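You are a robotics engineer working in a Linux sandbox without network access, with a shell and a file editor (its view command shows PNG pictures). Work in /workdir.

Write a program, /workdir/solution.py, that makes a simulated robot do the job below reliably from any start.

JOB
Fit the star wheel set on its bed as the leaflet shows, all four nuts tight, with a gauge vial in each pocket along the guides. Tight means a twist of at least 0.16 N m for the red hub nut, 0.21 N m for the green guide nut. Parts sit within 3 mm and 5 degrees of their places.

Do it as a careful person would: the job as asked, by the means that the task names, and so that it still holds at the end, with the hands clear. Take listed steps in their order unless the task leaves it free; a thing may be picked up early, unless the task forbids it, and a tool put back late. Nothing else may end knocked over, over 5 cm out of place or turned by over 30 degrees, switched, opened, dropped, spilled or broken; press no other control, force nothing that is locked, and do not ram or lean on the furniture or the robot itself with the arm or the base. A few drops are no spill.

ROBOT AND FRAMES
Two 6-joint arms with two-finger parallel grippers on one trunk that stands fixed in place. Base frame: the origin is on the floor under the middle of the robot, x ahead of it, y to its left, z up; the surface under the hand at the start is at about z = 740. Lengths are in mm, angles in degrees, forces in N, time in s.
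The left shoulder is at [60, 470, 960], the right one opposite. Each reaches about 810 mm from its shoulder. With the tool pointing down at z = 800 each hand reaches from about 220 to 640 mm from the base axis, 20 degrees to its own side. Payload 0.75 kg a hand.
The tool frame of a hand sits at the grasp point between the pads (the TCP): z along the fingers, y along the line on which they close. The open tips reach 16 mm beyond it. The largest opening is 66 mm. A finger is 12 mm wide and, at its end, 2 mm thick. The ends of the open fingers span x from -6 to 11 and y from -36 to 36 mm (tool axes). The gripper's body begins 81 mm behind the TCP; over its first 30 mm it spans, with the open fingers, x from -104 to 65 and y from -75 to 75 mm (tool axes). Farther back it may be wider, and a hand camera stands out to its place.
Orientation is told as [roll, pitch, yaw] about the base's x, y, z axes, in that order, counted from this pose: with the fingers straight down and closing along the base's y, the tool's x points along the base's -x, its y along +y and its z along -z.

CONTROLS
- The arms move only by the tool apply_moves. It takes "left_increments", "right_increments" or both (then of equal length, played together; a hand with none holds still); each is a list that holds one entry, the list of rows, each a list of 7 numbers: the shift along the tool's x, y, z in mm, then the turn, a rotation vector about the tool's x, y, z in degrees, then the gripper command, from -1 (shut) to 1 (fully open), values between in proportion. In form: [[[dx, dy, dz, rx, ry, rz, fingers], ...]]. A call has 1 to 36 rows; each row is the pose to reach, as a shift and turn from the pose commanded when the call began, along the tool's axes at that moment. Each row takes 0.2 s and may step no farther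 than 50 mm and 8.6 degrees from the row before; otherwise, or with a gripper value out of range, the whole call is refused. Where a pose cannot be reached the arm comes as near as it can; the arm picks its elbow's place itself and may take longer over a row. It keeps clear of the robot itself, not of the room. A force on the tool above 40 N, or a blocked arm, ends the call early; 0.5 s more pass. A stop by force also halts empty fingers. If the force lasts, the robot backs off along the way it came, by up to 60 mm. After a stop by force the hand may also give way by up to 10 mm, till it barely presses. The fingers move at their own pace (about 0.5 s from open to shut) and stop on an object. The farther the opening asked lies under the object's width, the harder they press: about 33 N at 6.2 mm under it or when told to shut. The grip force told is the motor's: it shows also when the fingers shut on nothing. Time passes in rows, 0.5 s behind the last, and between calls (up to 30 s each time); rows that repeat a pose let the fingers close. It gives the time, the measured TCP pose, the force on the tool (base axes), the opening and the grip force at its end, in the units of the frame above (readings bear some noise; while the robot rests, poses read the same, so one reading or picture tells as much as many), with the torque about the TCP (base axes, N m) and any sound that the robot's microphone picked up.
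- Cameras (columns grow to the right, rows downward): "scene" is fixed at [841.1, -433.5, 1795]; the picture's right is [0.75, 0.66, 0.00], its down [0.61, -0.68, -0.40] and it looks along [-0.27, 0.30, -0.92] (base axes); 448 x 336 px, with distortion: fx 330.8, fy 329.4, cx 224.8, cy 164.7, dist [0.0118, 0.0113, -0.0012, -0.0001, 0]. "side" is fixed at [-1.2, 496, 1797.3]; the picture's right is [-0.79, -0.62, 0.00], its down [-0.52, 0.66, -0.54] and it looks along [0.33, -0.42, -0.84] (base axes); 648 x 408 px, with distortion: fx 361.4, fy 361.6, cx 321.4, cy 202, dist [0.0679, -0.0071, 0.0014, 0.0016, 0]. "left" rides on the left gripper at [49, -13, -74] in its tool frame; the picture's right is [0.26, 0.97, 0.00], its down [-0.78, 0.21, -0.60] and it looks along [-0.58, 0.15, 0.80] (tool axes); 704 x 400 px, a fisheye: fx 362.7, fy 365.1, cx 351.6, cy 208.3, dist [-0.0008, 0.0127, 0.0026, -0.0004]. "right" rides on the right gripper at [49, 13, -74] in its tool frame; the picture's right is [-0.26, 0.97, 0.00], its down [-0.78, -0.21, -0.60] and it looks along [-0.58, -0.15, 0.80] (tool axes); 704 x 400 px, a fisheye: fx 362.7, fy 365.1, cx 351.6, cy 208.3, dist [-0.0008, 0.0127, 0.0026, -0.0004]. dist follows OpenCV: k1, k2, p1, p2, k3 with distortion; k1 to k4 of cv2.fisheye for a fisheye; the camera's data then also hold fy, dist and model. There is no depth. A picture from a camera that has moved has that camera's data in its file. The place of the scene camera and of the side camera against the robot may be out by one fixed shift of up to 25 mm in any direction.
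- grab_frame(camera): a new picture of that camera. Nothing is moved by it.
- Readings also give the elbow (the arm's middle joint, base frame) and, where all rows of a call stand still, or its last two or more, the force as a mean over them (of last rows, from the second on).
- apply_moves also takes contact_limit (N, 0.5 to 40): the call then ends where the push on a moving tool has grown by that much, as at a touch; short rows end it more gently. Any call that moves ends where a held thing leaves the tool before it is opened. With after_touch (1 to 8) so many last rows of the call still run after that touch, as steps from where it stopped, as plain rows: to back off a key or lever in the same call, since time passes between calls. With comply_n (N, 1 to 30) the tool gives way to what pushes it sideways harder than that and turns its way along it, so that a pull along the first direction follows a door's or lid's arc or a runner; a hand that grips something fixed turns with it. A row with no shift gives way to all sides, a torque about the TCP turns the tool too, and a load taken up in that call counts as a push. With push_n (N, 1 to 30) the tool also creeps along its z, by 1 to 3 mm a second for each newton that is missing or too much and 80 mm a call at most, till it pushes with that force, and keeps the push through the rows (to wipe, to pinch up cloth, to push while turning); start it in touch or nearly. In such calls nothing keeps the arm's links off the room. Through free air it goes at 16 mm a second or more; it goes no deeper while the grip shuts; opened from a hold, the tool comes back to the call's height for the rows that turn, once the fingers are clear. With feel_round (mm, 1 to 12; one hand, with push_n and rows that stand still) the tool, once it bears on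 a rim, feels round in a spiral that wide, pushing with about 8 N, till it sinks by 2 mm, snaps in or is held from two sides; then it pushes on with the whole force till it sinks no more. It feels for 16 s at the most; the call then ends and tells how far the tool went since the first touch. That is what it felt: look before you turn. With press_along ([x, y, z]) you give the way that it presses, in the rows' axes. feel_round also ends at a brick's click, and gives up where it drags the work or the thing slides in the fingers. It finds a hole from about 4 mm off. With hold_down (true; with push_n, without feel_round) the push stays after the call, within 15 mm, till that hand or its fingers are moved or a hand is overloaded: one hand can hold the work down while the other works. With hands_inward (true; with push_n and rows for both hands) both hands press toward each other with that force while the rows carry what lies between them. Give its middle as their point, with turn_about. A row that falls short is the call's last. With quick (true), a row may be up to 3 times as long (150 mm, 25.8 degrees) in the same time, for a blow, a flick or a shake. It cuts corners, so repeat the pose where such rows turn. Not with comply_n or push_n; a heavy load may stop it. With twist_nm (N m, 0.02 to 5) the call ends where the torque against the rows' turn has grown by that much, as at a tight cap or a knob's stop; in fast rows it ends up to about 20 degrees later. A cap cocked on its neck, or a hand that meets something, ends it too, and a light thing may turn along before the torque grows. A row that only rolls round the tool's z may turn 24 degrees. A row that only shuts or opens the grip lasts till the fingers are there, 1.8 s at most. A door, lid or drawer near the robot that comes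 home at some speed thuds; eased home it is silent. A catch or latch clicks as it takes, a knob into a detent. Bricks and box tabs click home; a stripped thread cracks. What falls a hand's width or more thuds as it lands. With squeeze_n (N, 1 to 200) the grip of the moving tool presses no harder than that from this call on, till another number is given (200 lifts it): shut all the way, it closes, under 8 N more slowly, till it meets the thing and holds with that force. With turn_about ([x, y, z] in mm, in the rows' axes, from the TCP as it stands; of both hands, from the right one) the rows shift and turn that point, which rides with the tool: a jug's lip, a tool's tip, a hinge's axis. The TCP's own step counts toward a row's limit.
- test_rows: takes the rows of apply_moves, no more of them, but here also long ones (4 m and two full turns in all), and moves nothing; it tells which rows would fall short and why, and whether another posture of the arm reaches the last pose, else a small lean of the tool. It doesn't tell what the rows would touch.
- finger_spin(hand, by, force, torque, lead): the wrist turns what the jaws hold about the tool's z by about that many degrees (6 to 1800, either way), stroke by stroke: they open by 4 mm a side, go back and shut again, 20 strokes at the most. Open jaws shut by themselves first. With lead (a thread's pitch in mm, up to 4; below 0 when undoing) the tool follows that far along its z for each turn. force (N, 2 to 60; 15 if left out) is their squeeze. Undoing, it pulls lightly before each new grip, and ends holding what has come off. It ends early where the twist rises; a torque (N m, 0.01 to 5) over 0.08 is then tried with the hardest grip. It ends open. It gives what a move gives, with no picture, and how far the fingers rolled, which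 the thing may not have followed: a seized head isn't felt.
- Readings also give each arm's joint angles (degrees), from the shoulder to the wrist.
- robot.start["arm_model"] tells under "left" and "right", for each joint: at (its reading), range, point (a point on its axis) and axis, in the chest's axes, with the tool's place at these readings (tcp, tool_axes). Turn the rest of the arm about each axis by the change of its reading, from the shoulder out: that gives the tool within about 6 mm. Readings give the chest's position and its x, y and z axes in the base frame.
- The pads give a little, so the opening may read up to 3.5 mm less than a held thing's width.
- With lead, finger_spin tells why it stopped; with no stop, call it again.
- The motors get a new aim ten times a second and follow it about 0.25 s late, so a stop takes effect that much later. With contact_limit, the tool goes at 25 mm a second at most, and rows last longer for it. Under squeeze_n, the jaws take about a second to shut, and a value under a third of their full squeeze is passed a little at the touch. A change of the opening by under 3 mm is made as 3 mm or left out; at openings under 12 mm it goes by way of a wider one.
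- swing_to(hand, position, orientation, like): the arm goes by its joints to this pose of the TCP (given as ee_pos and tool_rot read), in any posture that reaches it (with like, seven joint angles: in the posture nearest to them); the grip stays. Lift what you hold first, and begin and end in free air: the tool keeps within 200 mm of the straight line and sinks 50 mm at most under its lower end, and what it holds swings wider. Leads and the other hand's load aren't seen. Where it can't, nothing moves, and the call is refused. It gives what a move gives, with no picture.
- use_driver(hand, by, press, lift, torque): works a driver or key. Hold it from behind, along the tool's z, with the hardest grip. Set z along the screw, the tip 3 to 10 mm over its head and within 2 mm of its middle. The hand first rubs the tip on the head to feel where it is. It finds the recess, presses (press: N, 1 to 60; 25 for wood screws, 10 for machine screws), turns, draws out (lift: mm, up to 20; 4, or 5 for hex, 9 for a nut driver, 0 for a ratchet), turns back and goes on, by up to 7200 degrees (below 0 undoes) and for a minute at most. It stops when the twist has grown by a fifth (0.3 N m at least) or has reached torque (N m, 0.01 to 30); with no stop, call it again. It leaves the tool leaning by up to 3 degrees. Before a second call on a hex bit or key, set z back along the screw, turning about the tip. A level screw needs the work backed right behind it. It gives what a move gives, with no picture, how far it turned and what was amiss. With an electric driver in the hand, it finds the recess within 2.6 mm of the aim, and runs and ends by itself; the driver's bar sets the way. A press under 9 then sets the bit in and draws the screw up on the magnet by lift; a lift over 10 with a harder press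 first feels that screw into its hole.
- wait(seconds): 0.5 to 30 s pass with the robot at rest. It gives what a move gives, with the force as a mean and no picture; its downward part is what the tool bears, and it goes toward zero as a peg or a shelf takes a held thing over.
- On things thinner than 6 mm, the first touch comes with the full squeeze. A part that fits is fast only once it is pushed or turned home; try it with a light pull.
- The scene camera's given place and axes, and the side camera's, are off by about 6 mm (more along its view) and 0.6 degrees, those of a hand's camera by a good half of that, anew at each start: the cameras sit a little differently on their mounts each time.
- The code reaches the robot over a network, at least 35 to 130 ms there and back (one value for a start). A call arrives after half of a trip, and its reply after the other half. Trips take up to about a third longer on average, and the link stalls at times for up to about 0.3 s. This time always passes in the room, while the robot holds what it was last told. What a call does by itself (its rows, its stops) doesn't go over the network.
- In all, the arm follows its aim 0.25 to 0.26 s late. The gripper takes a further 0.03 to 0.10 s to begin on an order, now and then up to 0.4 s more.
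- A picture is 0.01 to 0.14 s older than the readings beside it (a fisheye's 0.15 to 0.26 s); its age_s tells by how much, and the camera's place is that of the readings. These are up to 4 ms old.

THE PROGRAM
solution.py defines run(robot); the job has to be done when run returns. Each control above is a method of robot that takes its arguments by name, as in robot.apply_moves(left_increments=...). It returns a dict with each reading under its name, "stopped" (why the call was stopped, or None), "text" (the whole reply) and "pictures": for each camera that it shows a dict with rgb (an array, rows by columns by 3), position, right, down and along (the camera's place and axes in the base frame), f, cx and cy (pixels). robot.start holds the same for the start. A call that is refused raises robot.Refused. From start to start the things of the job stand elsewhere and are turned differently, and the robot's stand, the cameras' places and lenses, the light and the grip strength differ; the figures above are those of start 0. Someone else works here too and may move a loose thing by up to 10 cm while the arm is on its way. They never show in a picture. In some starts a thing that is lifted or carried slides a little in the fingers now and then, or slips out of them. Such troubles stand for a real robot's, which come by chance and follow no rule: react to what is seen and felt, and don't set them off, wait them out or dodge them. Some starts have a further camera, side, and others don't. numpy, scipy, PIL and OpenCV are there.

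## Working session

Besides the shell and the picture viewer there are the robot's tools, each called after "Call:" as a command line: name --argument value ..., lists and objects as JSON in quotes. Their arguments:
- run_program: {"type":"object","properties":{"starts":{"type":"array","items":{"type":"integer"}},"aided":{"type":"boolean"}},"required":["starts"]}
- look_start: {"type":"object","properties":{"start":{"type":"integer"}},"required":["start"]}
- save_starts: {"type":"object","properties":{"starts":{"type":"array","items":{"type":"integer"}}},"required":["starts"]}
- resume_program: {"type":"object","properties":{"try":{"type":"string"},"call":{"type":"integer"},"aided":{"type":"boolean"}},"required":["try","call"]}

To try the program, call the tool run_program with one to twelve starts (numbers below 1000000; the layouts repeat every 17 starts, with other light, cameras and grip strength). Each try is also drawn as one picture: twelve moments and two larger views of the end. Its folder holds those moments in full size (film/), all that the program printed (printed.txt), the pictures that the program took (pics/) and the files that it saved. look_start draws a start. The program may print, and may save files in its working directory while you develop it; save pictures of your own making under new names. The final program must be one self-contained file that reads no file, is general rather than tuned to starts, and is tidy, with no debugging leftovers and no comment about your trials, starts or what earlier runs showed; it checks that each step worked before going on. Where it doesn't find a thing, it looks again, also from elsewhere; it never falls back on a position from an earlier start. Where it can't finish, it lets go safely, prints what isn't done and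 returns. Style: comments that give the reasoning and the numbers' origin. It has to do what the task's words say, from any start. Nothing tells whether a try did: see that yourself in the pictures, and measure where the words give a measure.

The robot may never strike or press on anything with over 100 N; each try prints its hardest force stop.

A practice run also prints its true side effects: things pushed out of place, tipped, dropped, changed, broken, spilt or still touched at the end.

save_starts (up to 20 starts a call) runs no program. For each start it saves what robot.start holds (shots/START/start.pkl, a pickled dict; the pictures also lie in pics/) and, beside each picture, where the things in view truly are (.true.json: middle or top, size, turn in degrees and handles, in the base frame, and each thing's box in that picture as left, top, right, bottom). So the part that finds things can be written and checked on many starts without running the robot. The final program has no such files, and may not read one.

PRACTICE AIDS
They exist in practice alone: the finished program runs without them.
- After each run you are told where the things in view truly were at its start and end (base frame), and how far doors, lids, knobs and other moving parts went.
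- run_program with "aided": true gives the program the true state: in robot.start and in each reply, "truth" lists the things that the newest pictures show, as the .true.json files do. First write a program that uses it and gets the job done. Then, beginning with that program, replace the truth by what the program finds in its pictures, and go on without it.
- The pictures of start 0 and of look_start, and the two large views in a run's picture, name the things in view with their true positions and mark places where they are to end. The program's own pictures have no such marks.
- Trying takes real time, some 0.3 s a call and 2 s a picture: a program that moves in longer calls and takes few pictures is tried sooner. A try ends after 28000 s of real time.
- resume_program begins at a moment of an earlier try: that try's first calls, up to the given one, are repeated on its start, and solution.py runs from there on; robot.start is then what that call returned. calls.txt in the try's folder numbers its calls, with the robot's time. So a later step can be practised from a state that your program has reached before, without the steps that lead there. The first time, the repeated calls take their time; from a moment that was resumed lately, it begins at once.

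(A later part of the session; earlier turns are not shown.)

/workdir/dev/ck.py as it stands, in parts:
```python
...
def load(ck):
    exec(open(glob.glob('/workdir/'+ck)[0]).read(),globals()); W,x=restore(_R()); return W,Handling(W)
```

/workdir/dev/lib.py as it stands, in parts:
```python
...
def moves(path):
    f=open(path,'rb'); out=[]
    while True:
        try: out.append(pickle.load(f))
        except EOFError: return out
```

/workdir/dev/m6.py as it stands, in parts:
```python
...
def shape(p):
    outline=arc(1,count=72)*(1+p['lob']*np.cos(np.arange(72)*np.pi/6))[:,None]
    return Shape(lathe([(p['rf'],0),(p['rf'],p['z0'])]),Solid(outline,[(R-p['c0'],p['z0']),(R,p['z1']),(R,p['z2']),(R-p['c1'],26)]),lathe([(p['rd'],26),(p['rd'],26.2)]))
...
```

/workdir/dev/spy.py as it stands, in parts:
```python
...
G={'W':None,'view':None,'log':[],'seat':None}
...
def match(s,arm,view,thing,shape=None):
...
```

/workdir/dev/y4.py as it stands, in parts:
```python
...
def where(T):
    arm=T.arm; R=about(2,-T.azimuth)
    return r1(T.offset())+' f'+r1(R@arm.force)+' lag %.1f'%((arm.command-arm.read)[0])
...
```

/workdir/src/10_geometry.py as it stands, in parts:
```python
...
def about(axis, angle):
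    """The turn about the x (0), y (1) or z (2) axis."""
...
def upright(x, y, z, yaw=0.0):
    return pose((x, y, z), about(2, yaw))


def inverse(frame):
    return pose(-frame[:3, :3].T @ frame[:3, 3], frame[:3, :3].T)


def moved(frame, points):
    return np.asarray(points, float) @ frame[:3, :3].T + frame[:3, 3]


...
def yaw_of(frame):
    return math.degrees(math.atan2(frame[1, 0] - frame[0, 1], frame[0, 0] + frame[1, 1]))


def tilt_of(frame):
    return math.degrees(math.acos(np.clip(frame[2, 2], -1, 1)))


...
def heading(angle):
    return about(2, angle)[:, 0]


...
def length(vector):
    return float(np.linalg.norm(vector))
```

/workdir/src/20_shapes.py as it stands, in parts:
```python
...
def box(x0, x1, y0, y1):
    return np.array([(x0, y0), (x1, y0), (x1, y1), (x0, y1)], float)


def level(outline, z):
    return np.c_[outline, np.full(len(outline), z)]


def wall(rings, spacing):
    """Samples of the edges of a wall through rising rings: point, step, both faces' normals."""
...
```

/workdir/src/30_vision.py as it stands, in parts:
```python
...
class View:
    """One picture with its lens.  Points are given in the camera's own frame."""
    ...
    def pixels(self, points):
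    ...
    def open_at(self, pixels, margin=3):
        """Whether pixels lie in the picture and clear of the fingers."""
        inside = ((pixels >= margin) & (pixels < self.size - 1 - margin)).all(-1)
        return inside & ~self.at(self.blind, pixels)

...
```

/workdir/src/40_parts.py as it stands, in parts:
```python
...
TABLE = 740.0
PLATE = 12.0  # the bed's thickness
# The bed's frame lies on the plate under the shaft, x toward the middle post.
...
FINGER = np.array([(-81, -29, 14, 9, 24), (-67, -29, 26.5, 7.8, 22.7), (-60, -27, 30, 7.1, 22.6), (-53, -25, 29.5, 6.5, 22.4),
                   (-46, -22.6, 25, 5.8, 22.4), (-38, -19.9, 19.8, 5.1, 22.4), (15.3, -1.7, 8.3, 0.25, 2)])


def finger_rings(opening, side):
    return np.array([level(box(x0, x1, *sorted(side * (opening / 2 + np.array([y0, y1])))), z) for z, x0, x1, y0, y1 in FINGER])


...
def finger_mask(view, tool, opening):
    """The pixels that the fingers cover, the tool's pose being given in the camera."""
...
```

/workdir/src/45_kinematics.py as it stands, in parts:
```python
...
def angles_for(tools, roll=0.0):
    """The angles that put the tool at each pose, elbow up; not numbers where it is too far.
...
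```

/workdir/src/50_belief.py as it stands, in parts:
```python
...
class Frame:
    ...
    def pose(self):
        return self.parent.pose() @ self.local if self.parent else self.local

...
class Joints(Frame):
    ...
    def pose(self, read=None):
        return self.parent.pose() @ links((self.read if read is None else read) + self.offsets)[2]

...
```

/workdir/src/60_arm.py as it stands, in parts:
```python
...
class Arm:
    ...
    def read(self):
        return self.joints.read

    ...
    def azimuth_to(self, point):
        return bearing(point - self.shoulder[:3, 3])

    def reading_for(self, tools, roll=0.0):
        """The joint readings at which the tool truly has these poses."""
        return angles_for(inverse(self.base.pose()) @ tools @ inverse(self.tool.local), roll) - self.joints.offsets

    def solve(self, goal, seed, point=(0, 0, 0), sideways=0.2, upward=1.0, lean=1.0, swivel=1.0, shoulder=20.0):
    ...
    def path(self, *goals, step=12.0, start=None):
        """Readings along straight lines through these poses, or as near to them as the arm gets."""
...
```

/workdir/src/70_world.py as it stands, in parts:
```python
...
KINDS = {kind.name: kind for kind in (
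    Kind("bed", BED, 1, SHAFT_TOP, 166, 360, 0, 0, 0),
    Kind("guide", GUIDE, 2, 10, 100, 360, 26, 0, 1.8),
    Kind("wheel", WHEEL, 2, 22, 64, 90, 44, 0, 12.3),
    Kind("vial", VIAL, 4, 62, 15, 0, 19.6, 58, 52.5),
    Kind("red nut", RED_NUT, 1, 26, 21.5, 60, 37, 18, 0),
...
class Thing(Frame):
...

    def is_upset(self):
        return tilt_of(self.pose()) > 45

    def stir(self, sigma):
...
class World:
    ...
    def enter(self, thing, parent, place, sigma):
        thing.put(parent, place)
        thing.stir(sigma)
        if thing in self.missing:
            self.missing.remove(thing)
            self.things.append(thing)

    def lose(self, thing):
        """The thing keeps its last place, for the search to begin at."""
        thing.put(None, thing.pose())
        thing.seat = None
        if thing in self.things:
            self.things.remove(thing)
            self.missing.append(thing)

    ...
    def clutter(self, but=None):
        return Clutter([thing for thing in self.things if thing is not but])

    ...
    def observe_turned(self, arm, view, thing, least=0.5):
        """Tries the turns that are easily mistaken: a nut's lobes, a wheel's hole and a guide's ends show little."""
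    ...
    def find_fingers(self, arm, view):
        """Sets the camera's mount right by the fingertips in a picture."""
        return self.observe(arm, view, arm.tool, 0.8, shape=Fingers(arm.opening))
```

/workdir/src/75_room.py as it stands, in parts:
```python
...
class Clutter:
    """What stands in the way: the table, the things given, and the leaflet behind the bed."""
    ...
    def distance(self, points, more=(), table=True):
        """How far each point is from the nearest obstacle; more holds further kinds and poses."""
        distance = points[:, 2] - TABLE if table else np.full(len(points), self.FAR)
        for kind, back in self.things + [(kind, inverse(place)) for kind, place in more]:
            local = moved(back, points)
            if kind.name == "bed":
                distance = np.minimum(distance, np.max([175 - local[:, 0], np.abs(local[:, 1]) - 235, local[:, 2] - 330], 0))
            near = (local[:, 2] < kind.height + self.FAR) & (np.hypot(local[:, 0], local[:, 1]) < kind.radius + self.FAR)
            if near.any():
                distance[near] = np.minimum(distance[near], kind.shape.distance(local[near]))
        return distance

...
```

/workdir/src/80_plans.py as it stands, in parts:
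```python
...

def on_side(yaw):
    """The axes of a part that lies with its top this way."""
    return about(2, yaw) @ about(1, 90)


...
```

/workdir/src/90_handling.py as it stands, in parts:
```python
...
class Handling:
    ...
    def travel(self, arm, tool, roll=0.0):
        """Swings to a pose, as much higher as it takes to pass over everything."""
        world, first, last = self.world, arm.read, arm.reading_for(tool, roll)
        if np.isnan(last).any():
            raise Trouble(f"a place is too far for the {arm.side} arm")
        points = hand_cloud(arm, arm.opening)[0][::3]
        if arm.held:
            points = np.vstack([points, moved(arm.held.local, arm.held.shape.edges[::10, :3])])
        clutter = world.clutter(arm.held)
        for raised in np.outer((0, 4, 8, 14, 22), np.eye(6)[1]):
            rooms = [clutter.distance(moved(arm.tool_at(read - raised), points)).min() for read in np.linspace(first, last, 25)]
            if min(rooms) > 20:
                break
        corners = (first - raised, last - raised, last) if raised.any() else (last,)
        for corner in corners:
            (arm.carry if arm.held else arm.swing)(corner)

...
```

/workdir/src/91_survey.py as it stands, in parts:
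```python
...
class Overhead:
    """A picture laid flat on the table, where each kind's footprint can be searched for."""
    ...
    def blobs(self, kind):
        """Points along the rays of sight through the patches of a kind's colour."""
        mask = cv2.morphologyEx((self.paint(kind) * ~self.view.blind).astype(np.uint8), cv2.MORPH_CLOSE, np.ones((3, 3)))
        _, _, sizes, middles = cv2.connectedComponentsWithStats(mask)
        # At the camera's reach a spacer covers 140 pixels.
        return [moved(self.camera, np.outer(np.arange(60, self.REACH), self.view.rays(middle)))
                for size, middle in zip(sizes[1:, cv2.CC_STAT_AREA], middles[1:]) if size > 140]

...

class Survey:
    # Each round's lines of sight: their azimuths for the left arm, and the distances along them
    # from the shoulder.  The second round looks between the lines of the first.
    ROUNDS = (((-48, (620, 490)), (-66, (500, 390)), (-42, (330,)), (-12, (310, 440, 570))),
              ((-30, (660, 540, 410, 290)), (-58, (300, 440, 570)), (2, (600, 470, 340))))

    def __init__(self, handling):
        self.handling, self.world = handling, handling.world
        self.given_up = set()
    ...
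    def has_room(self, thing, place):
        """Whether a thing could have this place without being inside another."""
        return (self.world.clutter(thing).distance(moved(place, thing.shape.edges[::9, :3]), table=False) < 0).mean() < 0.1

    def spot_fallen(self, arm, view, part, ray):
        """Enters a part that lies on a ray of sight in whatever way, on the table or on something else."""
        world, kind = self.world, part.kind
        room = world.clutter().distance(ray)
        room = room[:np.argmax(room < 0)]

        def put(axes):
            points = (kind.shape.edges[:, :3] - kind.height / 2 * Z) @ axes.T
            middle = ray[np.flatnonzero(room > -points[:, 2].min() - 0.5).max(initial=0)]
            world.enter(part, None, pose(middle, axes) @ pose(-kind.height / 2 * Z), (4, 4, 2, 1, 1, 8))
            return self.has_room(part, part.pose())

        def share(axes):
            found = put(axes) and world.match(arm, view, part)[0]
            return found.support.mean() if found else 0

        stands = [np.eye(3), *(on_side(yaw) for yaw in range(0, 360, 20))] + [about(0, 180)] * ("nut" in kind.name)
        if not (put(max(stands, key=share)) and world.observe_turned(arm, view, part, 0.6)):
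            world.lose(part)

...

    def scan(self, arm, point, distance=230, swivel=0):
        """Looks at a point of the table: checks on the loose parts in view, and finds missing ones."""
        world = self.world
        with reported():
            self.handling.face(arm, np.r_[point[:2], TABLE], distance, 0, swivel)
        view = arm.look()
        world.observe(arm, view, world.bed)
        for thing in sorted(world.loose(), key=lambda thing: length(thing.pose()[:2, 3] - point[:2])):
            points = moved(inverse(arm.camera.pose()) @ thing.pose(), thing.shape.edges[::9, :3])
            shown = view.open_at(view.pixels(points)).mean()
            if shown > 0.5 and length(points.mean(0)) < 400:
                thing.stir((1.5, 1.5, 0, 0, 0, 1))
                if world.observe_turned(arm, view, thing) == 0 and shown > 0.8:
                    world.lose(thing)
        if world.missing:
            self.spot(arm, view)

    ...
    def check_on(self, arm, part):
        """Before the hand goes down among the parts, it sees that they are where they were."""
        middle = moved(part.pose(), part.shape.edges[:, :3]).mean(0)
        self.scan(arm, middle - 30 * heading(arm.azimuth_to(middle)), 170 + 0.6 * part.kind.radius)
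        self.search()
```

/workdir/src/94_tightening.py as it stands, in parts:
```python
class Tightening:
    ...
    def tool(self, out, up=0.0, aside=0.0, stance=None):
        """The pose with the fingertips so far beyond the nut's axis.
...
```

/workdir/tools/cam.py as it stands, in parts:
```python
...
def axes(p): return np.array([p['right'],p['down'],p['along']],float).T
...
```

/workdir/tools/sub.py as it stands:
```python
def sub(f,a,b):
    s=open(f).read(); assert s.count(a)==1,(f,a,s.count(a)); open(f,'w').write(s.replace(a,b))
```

```bash
cd /workdir && cat > /tmp/e4.py <<'EOF'
from sub import sub
f='src/91_survey.py'
a=open(f).read(); i=a.index("    def spot_fallen("); j=a.index("    def scan(")
open(f,'w').write(a[:i]+'''    def confirm(self, arm, view, part):
        """Keeps a part that was entered on a guess only if the picture bears it out."""
        world = self.world
        # Shadows and the like get up to 0.45 of a contour on to edges, parts 0.7 or more.  But a
        # piece of a contour doesn't tell whether its part stands or lies.
        if not (world.observe_turned(arm, view, part, 0.6) and self.has_room(part, part.pose())
                and (shown(arm, view, part) > 0.9 or not self.may_tumble(part))):
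            world.lose(part)

    def may_tumble(self, part):
        """All parts stand at first; later one may have slipped from the fingers."""
        return self.world.area is not None and part.kind.name in ("vial", "red nut", "green nut", "spacer")

    def spot_fallen(self, arm, view, part, ray):
        """Enters a part that lies on a ray of sight in whatever way, on the table or on something else."""
        world, kind = self.world, part.kind
        room = world.clutter().distance(ray)
        room = room[:np.argmax(room < 0)]

        def put(axes):
            depth = -((kind.shape.edges[:, :3] - kind.height / 2 * Z) @ axes[2]).min()
            middle = ray[np.flatnonzero(room > depth - 0.5).max(initial=0)]
            world.enter(part, None, pose(middle, axes) @ pose(-kind.height / 2 * Z), (4, 4, 2, 1, 1, 8))
            return self.has_room(part, part.pose())

        def share(axes):
            found = put(axes) and world.match(arm, view, part)[0]
            return found.support.mean() + 0.04 * axes[2, 2] if found else 0

        # The red nut also comes to rest on the rim of its foot and its lobes.
        tilts = {"red nut": (46, 90, 180), "green nut": (90, 180)}.get(kind.name, (90,))
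        stands = [about(2, yaw) for yaw in range(0, kind.period or 1, 20)]
        stands += [on_side(yaw, tilt) for tilt in tilts for yaw in range(0, 60 if tilt == 180 else 360, 20)]
        put(max(stands, key=share))
        self.confirm(arm, view, part)

    def spot(self, arm, view):
        """Enters the missing parts that a picture shows."""
        world, overhead = self.world, Overhead(view, arm.camera.pose())
        for kind in KINDS.values():
            def wanted():
                return next((part for part in world.missing if part.kind is kind), None)

            for ray in overhead.blobs(kind) if wanted() and self.may_tumble(wanted()) else []:
                # Such a ray may pass through a known spacer's bore.
                known = Clutter([thing for thing in world.things if thing.kind is kind])
                if wanted() and known.distance(ray, table=False).min() > 5:
                    self.spot_fallen(arm, view, wanted(), ray)
            places = [place for place in overhead.places(kind, TABLE) if self.has_room(wanted(), place)] if wanted() else []
            for place in places[:kind.count + 3]:
                part = wanted()
                if part and self.has_room(part, place):
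                    world.enter(part, None, place, (6, 6, 0.4, 0.05, 0.05, 3))
                    self.confirm(arm, view, part)

'''+a[j:])
sub(f,'''            points = moved(inverse(arm.camera.pose()) @ thing.pose(), thing.shape.edges[::9, :3])
            shown = view.open_at(view.pixels(points)).mean()
            if shown > 0.5 and length(points.mean(0)) < 400:
''','''            part_shown = shown(arm, view, thing)
            if part_shown > 0.5 and length(thing.middle() - arm.camera.pose()[:3, 3]) < 400:
''')
sub(f,'== 0 and shown > 0.8','== 0 and part_shown > 0.8')
sub(f,'''        middle = moved(part.pose(), part.shape.edges[:, :3]).mean(0)
        self.scan(arm, middle - 30 * heading(arm.azimuth_to(middle)), 170''','''        self.scan(arm, part.middle() - 30 * heading(arm.azimuth_to(part.middle())), 170''')
sub(f,'''class Survey:''','''def shown(arm, view, thing):
    """The share of a thing that is in the picture and clear of the fingers."""
    return view.open_at(view.pixels(moved(inverse(arm.camera.pose()) @ thing.pose(), thing.shape.edges[::9, :3]))).mean()


class Survey:''')
f='src/70_world.py'
sub(f,'''    def is_upset(self):
        return tilt_of(self.pose()) > 45
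''','''    def middle(self):
        return moved(self.pose(), self.shape.edges[:, :3].mean(0))

    def is_upset(self):
        return tilt_of(self.pose()) > 30
''')
f='src/80_plans.py'
sub(f,'''def on_side(yaw):
    """The axes of a part that lies with its top this way."""
    return about(2, yaw) @ about(1, 90)
''','''def on_side(yaw, tilt=90):
    """The axes of a part that has tipped over this way."""
    return about(2, yaw) @ about(1, tilt)
''')
f='src/75_room.py'
sub(f,'''            local = moved(back, points)
            if kind.name == "bed":
                distance = np.minimum(distance, np.max([175 - local[:, 0], np.abs(local[:, 1]) - 235, local[:, 2] - 330], 0))
''','''            local = moved(back, points)
            if kind.name == "bed":
                x, y, z = (points - inverse(back)[:3, 3]).T
                distance = np.minimum(distance, np.max([175 - x, np.abs(y) - 235, z - 330], 0))
''')
f='src/60_arm.py'
sub(f,'''        """The joint readings at which the tool truly has these poses."""
        return angles_for(inverse(self.base.pose()) @ tools @ inverse(self.tool.local), roll) - self.joints.offsets
''','''        """The joint readings at which the tool truly has these poses; not numbers where it can't."""
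        angles = angles_for(inverse(self.base.pose()) @ tools @ inverse(self.tool.local), roll)
        widest = np.abs(tools[..., 1, :3] @ HAND_CORNERS.T + tools[..., 1, 3:]).max(-1, keepdims=True)
        return np.where(widest < WALLS - 15, angles - self.joints.offsets, np.nan)
''')
f='src/40_parts.py'
sub(f,'''PLATE = 12.0''','''WALLS = 640.0  # they stand this far to the left and to the right of the robot's middle
PLATE = 12.0''')
sub(f,'''def finger_rings(''','''# The corners of the gripper's body, as the task gives them, and of the wrist behind it.
HAND_CORNERS = np.vstack([level(box(-104, 65, -75, 75), -81), level(box(-104, 65, -75, 75), -130), level(box(-45, 45, -45, 45), -245)])


def finger_rings(''')
sub(f,'''(15.3, -1.7, 8.3, 0.25, 2)])


# The corners''','''(15.3, -1.7, 8.3, 0.25, 2)])
# The corners''')
f='src/90_handling.py'
sub(f,'''        for raised in np.outer((0, 4, 8, 14, 22), np.eye(6)[1]):
''','''        # Leaning back by more than 20 degrees, the upper arm can meet the side wall.
        for raised in np.outer(np.clip((0, 4, 8, 14, 22), 0, max(0, min(first[1], last[1]) + 20)), np.eye(6)[1]):
''')
EOF
PYTHONPATH=tools python /tmp/e4.py; python tools/build.py dev/h.py dev/spy.py dev/y7.py; cat > /tmp/t3.py <<'EOF'
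exec(open('/workdir/dev/ck.py').read())
import json
from PIL import Image
def first(s):
    d=sorted(glob.glob(f'/workdir/runs/0[34][9012]_start{s}'))[-1]
    class R: start=pickle.load(open(f'/workdir/shots/{s}/start.pkl','rb')); Refused=Exception; n=0
    W=World(R()); G['W']=W; G['fits']=None
    for arm in W.arms: W.find_fingers(arm,View(R.start['pictures'][arm.side]))
    p=sorted(glob.glob(d+'/pics/*_left.png'))[1]; n=int(os.path.basename(p)[:3]); j=json.load(open(p[:-3]+'json')); j['rgb']=np.array(Image.open(p).convert('RGB'))
    f=open(d+'/moves.pkl','rb'); arm=W.arms[0]
    while 1:
        m=pickle.load(f)
        if m[0]>n: break
        if m[1]=='left': arm.joints.read=m[3]
    v=View(j); v.blind=finger_mask(v,inverse(arm.camera.local),66); return W,arm,v
if __name__=='__main__':
  for s in [52, 57, 60, 64, 66, 55, 53, 56, 59, 63, 34, 37, 44, 45, 48, 50]:
    W,arm,v=first(s); bed=W.bed
    places=Overhead(v,arm.camera.pose()).places(bed.kind,TABLE+PLATE)[:6]; out=[]
    for p in places:
        for tw in (p,p@upright(34.4,0,0,180)):
            W.enter(bed,None,tw,(20,20,.5,.05,.05,5)); f=W.match(arm,v,bed)[0]
            out.append(f'({tw[0,3]:.0f},{tw[1,3]:.0f},{yaw_of(tw):.0f}) '+('%.2f x%.0f'%(f.support.mean(),f.state@f.state) if f else '-'))
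    print(s,' | '.join(out))
EOF
timeout 570 python /tmp/t3.py
```

```text
52 (587,72,-95) 0.38 x17 | (584,38,85) 0.40 x2 | (585,38,85) 0.40 x2 | (588,73,-95) 0.39 x15 | (583,-2,87) 0.39 x4 | (585,33,-93) 0.36 x16 | (623,32,176) 0.48 x2 | (589,35,-4) 0.72 x3
57 (578,23,-89) 0.38 x17 | (579,-12,91) 0.41 x10 | (580,-11,91) 0.42 x10 | (579,23,-89) 0.38 x17 | (618,27,-180) 0.48 x3 | (584,27,0) 0.73 x6 | (578,65,-91) 0.38 x20 | (577,30,89) 0.42 x5 | (658,27,-180) 0.49 x5 | (624,27,0) 0.73 x3
60 (620,15,4) 0.73 x3 | (654,18,-176) 0.43 x2 | (654,17,-176) 0.43 x3 | (620,15,4) 0.73 x3 | (624,-25,4) 0.72 x11 | (658,-22,-176) 0.43 x9 | (658,-23,-176) 0.39 x9 | (624,-25,4) 0.72 x11 | (612,55,-85) 0.35 x6 | (615,21,95) 0.34 x2 | (658,59,-87) 0.25 x1 | (660,25,93) 0.27 x2
64 (668,37,178) 0.44 x11 | (634,38,-2) 0.75 x13 | (634,37,-2) 0.75 x13 | (668,36,178) 0.44 x12
66 (609,23,2) 0.73 x1 | (643,24,-178) 0.42 x1 | (643,23,-178) 0.41 x1 | (608,21,2) 0.73 x1 | (601,61,-89) 0.37 x7 | (601,26,91) 0.39 x13 | (603,-17,91) 0.37 x6 | (602,17,-89) 0.38 x6 | (645,-9,-178) 0.41 x4 | (610,-11,2) 0.73 x4
55 (652,38,178) 0.42 x2 | (618,39,-2) 0.72 x2 | (618,40,-2) 0.72 x2 | (653,39,178) 0.42 x2 | (614,78,-93) 0.33 x5 | (613,44,87) 0.39 x9 | (616,-6,-2) 0.72 x2 | (651,-7,178) 0.42 x2 | (650,-8,178) 0.42 x3 | (616,-7,-2) 0.71 x2 | (658,76,-91) 0.33 x4 | (658,42,89) 0.25 x1
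53 (647,18,-174) 0.42 x4 | (613,14,6) 0.73 x4 | (613,14,8) 0.74 x5 | (647,19,-172) 0.42 x4 | (649,60,-85) 0.28 x2 | (652,25,95) 0.28 x3 | (601,54,-82) 0.33 x8 | (605,20,98) 0.34 x7 | (651,-20,-174) 0.35 x13 | (617,-24,6) 0.74 x13 | (617,-24,6) 0.73 x13 | (651,-21,-174) 0.39 x12
56 (586,49,-180) 0.37 x39 | (552,49,0) 0.72 x47 | (552,49,0) 0.72 x47 | (587,49,180) 0.38 x39 | (552,23,2) 0.71 x45 | (587,24,-178) 0.27 x2 | (586,23,-178) 0.24 x1 | (552,22,2) 0.73 x47 | (546,89,-91) 0.38 x15 | (546,55,89) 0.38 x9
59 (617,14,2) 0.73 x2 | (651,15,-178) 0.42 x2 | (651,16,-178) 0.43 x2 | (617,15,2) 0.74 x2 | (613,58,-89) 0.31 x5 | (614,23,91) 0.37 x11 | (655,58,-89) 0.27 x2 | (656,23,91) 0.26 x1 | (653,-24,-178) 0.42 x8 | (619,-25,2) 0.73 x8 | (619,-26,2) 0.74 x8 | (653,-25,-178) 0.42 x8
63 (604,13,4) 0.71 x4 | (638,16,-176) 0.40 x3 | (640,15,-176) 0.40 x3 | (606,13,4) 0.71 x4 | (648,-25,93) 0.26 x8 | (646,10,-87) 0.27 x1 | (596,53,-87) 0.36 x9 | (598,19,93) 0.33 x4 | (644,57,-87) 0.35 x10 | (646,23,93) 0.32 x4 | (608,-27,4) 0.71 x11 | (642,-24,-176) 0.29 x12
34 (592,8,6) 0.70 x11 | (626,12,-174) 0.42 x8 | (626,12,-174) 0.42 x9 | (592,8,6) 0.70 x11 | (580,48,-85) 0.36 x18 | (583,14,95) 0.31 x4
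37 (597,48,176) 0.53 x5 | (563,50,-4) 0.70 x4 | (563,50,-4) 0.70 x4 | (598,47,176) 0.53 x5 | (555,16,87) 0.40 x13 | (557,50,-93) 0.44 x3 | (559,86,-93) 0.45 x8 | (557,51,87) 0.40 x15 | (607,12,87) 0.44 x5 | (609,46,-93) 0.45 x3
44 (612,30,0) 0.72 x0 | (646,30,180) 0.42 x0 | (646,30,-180) 0.42 x0 | (611,30,0) 0.72 x0 | (652,-8,89) 0.27 x3 | (652,26,-91) 0.28 x3 | (604,-8,89) 0.33 x4 | (604,26,-91) 0.33 x3 | (606,68,-91) 0.33 x5 | (605,34,89) 0.39 x0 | (654,68,-91) 0.35 x5 | (653,34,89) 0.33 x2
45 (613,18,-2) 0.74 x0 | (647,17,178) 0.43 x0 | (647,16,178) 0.43 x0 | (612,17,-2) 0.74 x0 | (609,58,-91) 0.35 x4 | (608,24,89) 0.35 x0 | (649,64,178) 0.45 x4 | (614,65,-2) 0.74 x3 | (647,-16,178) 0.41 x4 | (612,-15,-2) 0.74 x3 | (613,-16,-2) 0.73 x4 | (647,-17,178) 0.41 x4
48 (561,64,172) 0.28 x9 | (527,69,-8) 0.73 x64 | (527,70,-8) 0.73 x65 | (562,65,172) 0.28 x9
50 (654,31,-178) 0.48 x4 | (619,30,2) 0.76 x0 | (620,29,2) 0.76 x0 | (654,30,-178) 0.42 x0 | (662,-9,93) 0.29 x1 | (660,25,-87) 0.30 x1 | (616,-11,93) 0.39 x6 | (614,23,-87) 0.35 x4 | (612,67,-87) 0.34 x5 | (614,33,93) 0.37 x5 | (652,77,-178) 0.48 x6 | (617,76,2) 0.76 x3
```

```bash
cd /workdir && wc -l src/* && cat src/91_survey.py
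```

```text
    16 src/00_head.py
   101 src/10_geometry.py
   109 src/20_shapes.py
   193 src/30_vision.py
    85 src/40_parts.py
    66 src/45_kinematics.py
    88 src/50_belief.py
   248 src/60_arm.py
   150 src/70_world.py
    81 src/75_room.py
   206 src/80_plans.py
    18 src/85_seats.py
   175 src/90_handling.py
   212 src/91_survey.py
   119 src/92_threading.py
   198 src/94_tightening.py
   167 src/98_job.py
  2232 total


# ---------------------------------------------------------------------------------------------
# Finding the things.  The fixed cameras show a spacer 6 pixels wide and are often behind an arm,
# so the hands' cameras are used.
# ---------------------------------------------------------------------------------------------

class Overhead:
    """A picture laid flat on the table, where each kind's footprint can be searched for."""

    CELL, REACH = 2.0, 480.0
    # A kind's range of hues, or whether it is lighter (1) or darker (-1) than the grey table;
    # and the heights at which it shows that over its whole footprint.
    LOOKS = {"bed": (1, (-1,)), "wheel": (1, (9,)), "collar": (-1, (1, 11)), "guide": ((195, 245), (1, 9)),
             "vial": ((14, 39), (3, 42)), "red nut": ((-20, 12), (11, 22)), "green nut": ((100, 165), (11, 22)),
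             "spacer": ((41, 75), (1, 11))}

    def __init__(self, view, camera):
        self.view, self.camera = view, camera
        line = np.arange(-400, 400, self.CELL)
        self.cells = np.stack(np.meshgrid(line, line), -1) + camera[:2, 3]
        pixels, seen = self.plane(TABLE)
        # Dividing by the table's colour takes out the camera's cast and the light's.
        balanced = view.smooth / np.median(view.at(view.smooth, pixels[seen]), 0)
        self.hue, self.saturation, self.value = cv2.split(cv2.cvtColor(balanced, cv2.COLOR_RGB2HSV))

    def plane(self, z):
        """The pixel of each cell at this height, and whether the picture shows it."""
        points = moved(inverse(self.camera), np.dstack([self.cells, np.full(self.cells.shape[:2], z)]))
        pixels = self.view.pixels(points).astype(np.float32)
        return pixels, self.view.open_at(pixels) & (np.linalg.norm(points, axis=-1) < self.REACH) & (points[..., 2] > 0)

    def paint(self, kind):
        """How much each pixel looks like a kind."""
        colour = self.LOOKS[kind.name][0]
        if colour in (1, -1):
            return colour * np.log(self.value + 0.05)
        return ((self.saturation > 0.35) & ((self.hue - colour[0]) % 360 < colour[1] - colour[0])).astype(np.float32)

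    def blobs(self, kind):
        """Points along the rays of sight through the patches of a kind's colour."""
        mask = cv2.morphologyEx((self.paint(kind) * ~self.view.blind).astype(np.uint8), cv2.MORPH_CLOSE, np.ones((3, 3)))
        _, _, sizes, middles = cv2.connectedComponentsWithStats(mask)
        # At the camera's reach a spacer covers 140 pixels.
        return [moved(self.camera, np.outer(np.arange(60, self.REACH), self.view.rays(middle)))
                for size, middle in zip(sizes[1:, cv2.CC_STAT_AREA], middles[1:]) if size > 140]

    def places(self, kind, z):
        """Where things of a kind seem to stand on the level z, the likeliest first."""
        heights = self.LOOKS[kind.name][1]
        planes, paint = [self.plane(z + height) for height in heights], self.paint(kind)
        flat = np.min([cv2.remap(paint, pixels, None, cv2.INTER_LINEAR) for pixels, _ in planes], 0)
        seen = cv2.erode(np.all([seen for _, seen in planes], 0).astype(np.uint8), np.ones((5, 5)))
        # Only the slopes' directions count, so that a faint whole outline beats a strong piece of one.
        slopes = np.gradient(cv2.GaussianBlur(flat, (0, 0), 1)) * seen
        slopes /= np.hypot(*slopes) + 0.015
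        half = math.ceil(kind.radius / self.CELL) + 4
        line = np.arange(-half, half + 1) * self.CELL
        grid = np.stack(np.meshgrid(line, line, heights[-1]), -1)[:, :, 0]
        # Turned by half a step, the rim moves by one cell and a half.
        yaws = np.arange(0, kind.period or 1, math.degrees(3 * self.CELL / kind.radius))
        scores = []
        for yaw in yaws:
            inside = np.clip(0.5 - kind.shape.distance(grid @ about(2, yaw)) / (2 * self.CELL), 0, 1)
            wanted = np.array(np.gradient(inside))
            scores.append(sum(cv2.filter2D(slope, -1, kernel) for slope, kernel in zip(slopes, wanted)) / np.hypot(*wanted).sum())
        best, turns = np.max(scores, 0), np.argmax(scores, 0)
        peaks = np.argwhere((best > 0.3) & (best == cv2.dilate(best, np.ones((11, 11)))))
        return [upright(*self.cells[i, j], z, yaws[turns[i, j]]) for i, j in sorted(peaks, key=lambda at: -best[tuple(at)])]


def shown(arm, view, thing):
    """The share of a thing that is in the picture and clear of the fingers."""
    return view.open_at(view.pixels(moved(inverse(arm.camera.pose()) @ thing.pose(), thing.shape.edges[::9, :3]))).mean()


class Survey:
    # Each round's lines of sight: their azimuths for the left arm, and the distances along them
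    # from the shoulder.  The second round looks between the lines of the first.
    ROUNDS = (((-48, (620, 490)), (-66, (500, 390)), (-42, (330,)), (-12, (310, 440, 570))),
              ((-30, (660, 540, 410, 290)), (-58, (300, 440, 570)), (2, (600, 470, 340))))

    def __init__(self, handling):
        self.handling, self.world = handling, handling.world
        self.given_up = set()

    def calibrate(self, arm):
        """Looks at the bed from several postures, which tells by how much the joints read off."""
        bed, seen = self.world.bed, 0
        for distance, lean, swivel in ((300, 0, 0), (170, 35, 0), (150, 40, -25), (150, 30, 25), (120, 45, 0)):
            with reported():
                self.handling.face(arm, moved(bed.pose(), (-15, 0, 10)), distance, lean, swivel)
                seen += bool(self.world.observe(arm, arm.look(), bed, 0.45))
        return seen >= 3

    def find_bed(self):
        world, bed = self.world, self.world.bed
        for x, y in ((600, 0), (500, 0), (550, 200), (550, -200)):
            for arm in world.arms:
                self.handling.face(arm, np.array([x, y, TABLE]), 300, 0)
                view = arm.look()
                places = Overhead(view, arm.camera.pose()).places(bed.kind, TABLE + PLATE)[:6]
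                if places:
                    # Its plate fits when turned round too, so the best place is wanted, not the first.
                    world.enter(bed, None, places[0], (20, 20, 0.5, 0.05, 0.05, 5))
                    if (world.observe(arm, view, bed, 0.45, [inverse(places[0]) @ place for place in places])
                            and all(self.calibrate(each) for each in world.arms)):
                        return
                    world.lose(bed)
        raise Trouble("the bed is not found")

    def has_room(self, thing, place):
        """Whether a thing could have this place without being inside another."""
        return (self.world.clutter(thing).distance(moved(place, thing.shape.edges[::9, :3]), table=False) < 0).mean() < 0.1

    def confirm(self, arm, view, part):
        """Keeps a part that was entered on a guess only if the picture bears it out."""
        world = self.world
        # Shadows and the like get up to 0.45 of a contour on to edges, parts 0.7 or more.  But a
        # piece of a contour doesn't tell whether its part stands or lies.
        if not (world.observe_turned(arm, view, part, 0.6) and self.has_room(part, part.pose())
                and (shown(arm, view, part) > 0.9 or not self.may_tumble(part))):
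            world.lose(part)

    def may_tumble(self, part):
        """All parts stand at first; later one may have slipped from the fingers."""
        return self.world.area is not None and part.kind.name in ("vial", "red nut", "green nut", "spacer")

    def spot_fallen(self, arm, view, part, ray):
        """Enters a part that lies on a ray of sight in whatever way, on the table or on something else."""
        world, kind = self.world, part.kind
        room = world.clutter().distance(ray)
        room = room[:np.argmax(room < 0)]

        def put(axes):
            depth = -((kind.shape.edges[:, :3] - kind.height / 2 * Z) @ axes[2]).min()
            middle = ray[np.flatnonzero(room > depth - 0.5).max(initial=0)]
            world.enter(part, None, pose(middle, axes) @ pose(-kind.height / 2 * Z), (4, 4, 2, 1, 1, 8))
            return self.has_room(part, part.pose())

        def share(axes):
            found = put(axes) and world.match(arm, view, part)[0]
            return found.support.mean() + 0.04 * axes[2, 2] if found else 0

        # The red nut also comes to rest on the rim of its foot and its lobes.
        tilts = {"red nut": (46, 90, 180), "green nut": (90, 180)}.get(kind.name, (90,))
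        stands = [about(2, yaw) for yaw in range(0, kind.period or 1, 20)]
        stands += [on_side(yaw, tilt) for tilt in tilts for yaw in range(0, 60 if tilt == 180 else 360, 20)]
        put(max(stands, key=share))
        self.confirm(arm, view, part)

    def spot(self, arm, view):
        """Enters the missing parts that a picture shows."""
        world, overhead = self.world, Overhead(view, arm.camera.pose())
        for kind in KINDS.values():
            def wanted():
                return next((part for part in world.missing if part.kind is kind), None)

            for ray in overhead.blobs(kind) if wanted() and self.may_tumble(wanted()) else []:
                # Such a ray may pass through a known spacer's bore.
                known = Clutter([thing for thing in world.things if thing.kind is kind])
                if wanted() and known.distance(ray, table=False).min() > 5:
                    self.spot_fallen(arm, view, wanted(), ray)
            places = [place for place in overhead.places(kind, TABLE) if self.has_room(wanted(), place)] if wanted() else []
            for place in places[:kind.count + 3]:
                part = wanted()
                if part and self.has_room(part, place):
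                    world.enter(part, None, place, (6, 6, 0.4, 0.05, 0.05, 3))
                    self.confirm(arm, view, part)

    def scan(self, arm, point, distance=230, swivel=0):
        """Looks at a point of the table: checks on the loose parts in view, and finds missing ones."""
        world = self.world
        with reported():
            self.handling.face(arm, np.r_[point[:2], TABLE], distance, 0, swivel)
        view = arm.look()
        world.observe(arm, view, world.bed)
        for thing in sorted(world.loose(), key=lambda thing: length(thing.pose()[:2, 3] - point[:2])):
            part_shown = shown(arm, view, thing)
            if part_shown > 0.5 and length(thing.middle() - arm.camera.pose()[:3, 3]) < 400:
                thing.stir((1.5, 1.5, 0, 0, 0, 1))
                if world.observe_turned(arm, view, thing) == 0 and part_shown > 0.8:
                    world.lose(thing)
        if world.missing:
            self.spot(arm, view)

    def sweep(self, lines):
        for arm in self.world.arms[::-1]:
            for azimuth, distances in lines:
                for distance in distances:
                    if self.world.missing:
                        self.scan(arm, arm.shoulder[:3, 3] + distance * heading(azimuth * arm.sign))

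    def search(self, again=False):
        """Looks for the missing parts: first around where they were last, then all over the table."""
        world = self.world
        if set(world.missing) <= self.given_up and not again:
            return
        for thing in list(world.missing) if world.area is not None else []:
            last = thing.pose()[:3, 3]
            arm = world.nearest_arm(last)
            for ahead, swivel in ((0, 0), (-90, -30), (-90, 30), (60, 0)):
                if thing in world.missing:
                    self.scan(arm, last + ahead * heading(arm.azimuth_to(last)), 230, swivel)
        for lines in self.ROUNDS:
            self.sweep(lines)
        self.given_up = set(world.missing)

    def check_on(self, arm, part):
        """Before the hand goes down among the parts, it sees that they are where they were."""
        self.scan(arm, part.middle() - 30 * heading(arm.azimuth_to(part.middle())), 170 + 0.6 * part.kind.radius)
        self.search()
```

```bash
cd /workdir && cat /tmp/t3.py; cat src/00_head.py; cat src/98_job.py
```

```text
exec(open('/workdir/dev/ck.py').read())
import json
from PIL import Image
def first(s):
    d=sorted(glob.glob(f'/workdir/runs/0[34][9012]_start{s}'))[-1]
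    class R: start=pickle.load(open(f'/workdir/shots/{s}/start.pkl','rb')); Refused=Exception; n=0
    W=World(R()); G['W']=W; G['fits']=None
    for arm in W.arms: W.find_fingers(arm,View(R.start['pictures'][arm.side]))
    p=sorted(glob.glob(d+'/pics/*_left.png'))[1]; n=int(os.path.basename(p)[:3]); j=json.load(open(p[:-3]+'json')); j['rgb']=np.array(Image.open(p).convert('RGB'))
    f=open(d+'/moves.pkl','rb'); arm=W.arms[0]
    while 1:
        m=pickle.load(f)
        if m[0]>n: break
        if m[1]=='left': arm.joints.read=m[3]
    v=View(j); v.blind=finger_mask(v,inverse(arm.camera.local),66); return W,arm,v
if __name__=='__main__':
  for s in [52, 57, 60, 64, 66, 55, 53, 56, 59, 63, 34, 37, 44, 45, 48, 50]:
    W,arm,v=first(s); bed=W.bed
    places=Overhead(v,arm.camera.pose()).places(bed.kind,TABLE+PLATE)[:6]; out=[]
    for p in places:
        for tw in (p,p@upright(34.4,0,0,180)):
            W.enter(bed,None,tw,(20,20,.5,.05,.05,5)); f=W.match(arm,v,bed)[0]
            out.append(f'({tw[0,3]:.0f},{tw[1,3]:.0f},{yaw_of(tw):.0f}) '+('%.2f x%.0f'%(f.support.mean(),f.state@f.state) if f else '-'))
    print(s,' | '.join(out))
"""Fits the star wheel set on its bed."""
import math
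from collections import namedtuple
from contextlib import contextmanager
from functools import cached_property
from itertools import product

import cv2
import numpy as np
from scipy.linalg import eigh
from scipy.ndimage import maximum_filter1d
from scipy.optimize import lsq_linear
from scipy.spatial import KDTree
from scipy.spatial.transform import Rotation




# ---------------------------------------------------------------------------------------------
# The job.
# ---------------------------------------------------------------------------------------------

class Job:
    TRIES = 9  # for each seat

    def __init__(self, robot):
        self.world = World(robot)
        self.handling = Handling(self.world)
        self.survey = Survey(self.handling)
        self.left = seats()

    def get_bearings(self):
        world = self.world
        for arm in world.arms:
            world.find_fingers(arm, View(world.robot.start["pictures"][arm.side]))
        for _ in range(3):
            with reported():
                self.survey.find_bed()
                self.survey.search()
                world.mark_area()
                return True
        return False

    def plan(self, seat, whim):
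        """The best route of any part for a seat.  One that sticks above the seat has to come off first."""
        parts = [part for part in self.world.things if part.kind is seat.kind and not part.seat]
        routes = [Route(self.world, part, seat, whim) for part in [part for part in parts if part.parent] or parts]
        routes = [route for route in routes if route.target]
        if not routes:
            raise Trouble(f"no hand gets a {seat.kind.name} there" if parts else f"no {seat.kind.name} is found")
        return min(routes, key=lambda route: route.cost)

    def fetch(self, seat, whim):
        """Gets a part into a hand that can take it straight to a seat, and gives that route."""
        world = self.world
        for _ in range(6):
            route = self.plan(seat, whim)
            if route.origin:
                if route.part in world.loose():
                    self.survey.check_on(route.origin.best(route.hold)[0], route.part)
                    route = self.plan(seat, whim)
                self.handling.take(route)
                route = self.plan(seat, whim)
            if route.target is route.goal and not route.part.is_upset():
                return route
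            self.handling.relay(route)
        raise Trouble(f"no hand gets a {seat.kind.name} there")

    def inspect(self, part, seat, heights):
        """Looks for a part at these heights over a seat, from up to three sides; gives its height or None."""
        world, place = self.world, self.world.bed.pose() @ seat.place
        arm = min(world.arms, key=lambda arm: length((arm.tool.pose() - place)[:3, 3]))
        yaws = (0, 20, -20) if part.kind.period == 60 else (0,)
        part.stir((0, 0, 1.5, 0, 0, 8 * (len(yaws) > 1)))
        for swivel in (0, 25, -25):
            self.handling.face(arm, place[:3, 3], 130, swivel=swivel)
            view = arm.look()
            for thing in world.stack():
                if thing is not part:
                    world.observe(arm, view, thing)
            if world.observe(arm, view, part, 0.5, [upright(0, 0, height, yaw) for height in heights for yaw in yaws]):
                return part.local[2, 3] - seat.place[2, 3]
        return None

    def check_seat(self, part, seat):
        """Sees whether a part that was left over a seat is on it, sticks above it, or has fallen off."""
        def set_on_seat():
            self.world.enter(part, bed, bed.pose() @ seat.place @ upright(0, 0, 0, yaw_of(part.local)), SEATED)

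        bed = self.world.bed
        height = self.inspect(part, seat, (0, 4))
        if height is None or height > 2:
            set_on_seat()
            height = self.inspect(part, seat, np.arange(-8 * ("nut" in part.kind.name), seat.entry, 4))
        if height is None:
            self.world.lose(part)
            raise Trouble(f"{seat.name} is not seen on its seat")
        if height > (4.5 if "nut" in part.kind.name else 2.5):
            raise Trouble(f"{seat.name} sticks {height:.0f} mm above its seat")
        if height > -2.5:  # only a nut that is partly run down lies lower
            set_on_seat()
        part.seat = seat

    def free_hands(self, seat):
        """After a trouble: lifts the hands clear, and puts back what one of them holds."""
        world = self.world
        for arm in world.arms:
            arm.rest()
            part, place = arm.held, world.bed.pose() @ seat.place
            if part and arm.holds():
                with reported():
                    self.handling.rise(arm)
            if part and (not arm.holds() or part.pose()[2, 3] < CLEAR - 25):
                # It has slipped out or is wedged.  Over its seat it may well slide down by itself.
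                if length((part.pose() - place)[:2, 3]) < 10:
                    self.handling.let_go(arm, world.bed, place, SEATED)
                else:
                    self.handling.let_go(arm, None, part.pose(), RESTING)
                    world.lose(part)
            elif part and part.source is not None:
                self.handling.set_down(arm, lambda: part.source)
            elif not part:
                if arm.grip == 0:
                    arm.set_grip(min(arm.opening + GAPE, OPEN))
                self.handling.rise(arm)

    def fill(self, seat, whim):
        world = self.world
        for part in list(world.things):
            if part.parent is world.bed and not part.seat:
                with reported():
                    self.check_seat(part, seat)
        part = next((part for part in world.things if part.seat is seat), None)
        if not part:
            self.survey.search(again=all(part.seat or part.kind is not seat.kind for part in world.things))
            route = self.fetch(seat, whim)
            part = route.part
            Threading(self.handling, route, seat).run()
            self.check_seat(part, seat)
        if "nut" in part.kind.name:
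            Tightening(self.handling, part, seat).run()

    def complete(self, seat):
        for tries in range(self.TRIES):
            with reported():
                if tries:
                    self.free_hands(seat)
                self.fill(seat, whim=max(0, tries - 1))
                return True
        return False

    def review(self):
        """Looks the whole set over from both sides; gives the seats whose parts are not seen on them."""
        world = self.world
        # The other parts are shut in by now, and largely hidden.
        unseen = {part for part in world.stack() if part.kind.name in ("vial", "red nut", "green nut")}
        for swivel in (0, 30, -30):
            for arm in world.arms:
                if unseen:
                    self.handling.face(arm, moved(world.bed.pose(), 30 * X + 30 * Z), 150, 30, swivel)
                    view = arm.look()
                    unseen -= {thing for thing in world.stack() if world.observe(arm, view, thing, 0.4)}
        return [part.seat for part in world.things if part in unseen]

    def run(self):
        if self.get_bearings():
            while self.left and self.complete(self.left[0]):
                self.left.pop(0)
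        if not self.left:
            with reported():
                for seat in self.review():
                    print(f"{seat.name} was fitted, but is not seen at the last look")
        else:
            print("not done:", ", ".join(seat.name for seat in self.left))
            with reported():
                self.free_hands(self.left[0])
        for arm in self.world.arms:
            with reported():
                self.handling.park(arm)


def run(robot):
    Job(robot).run()
```

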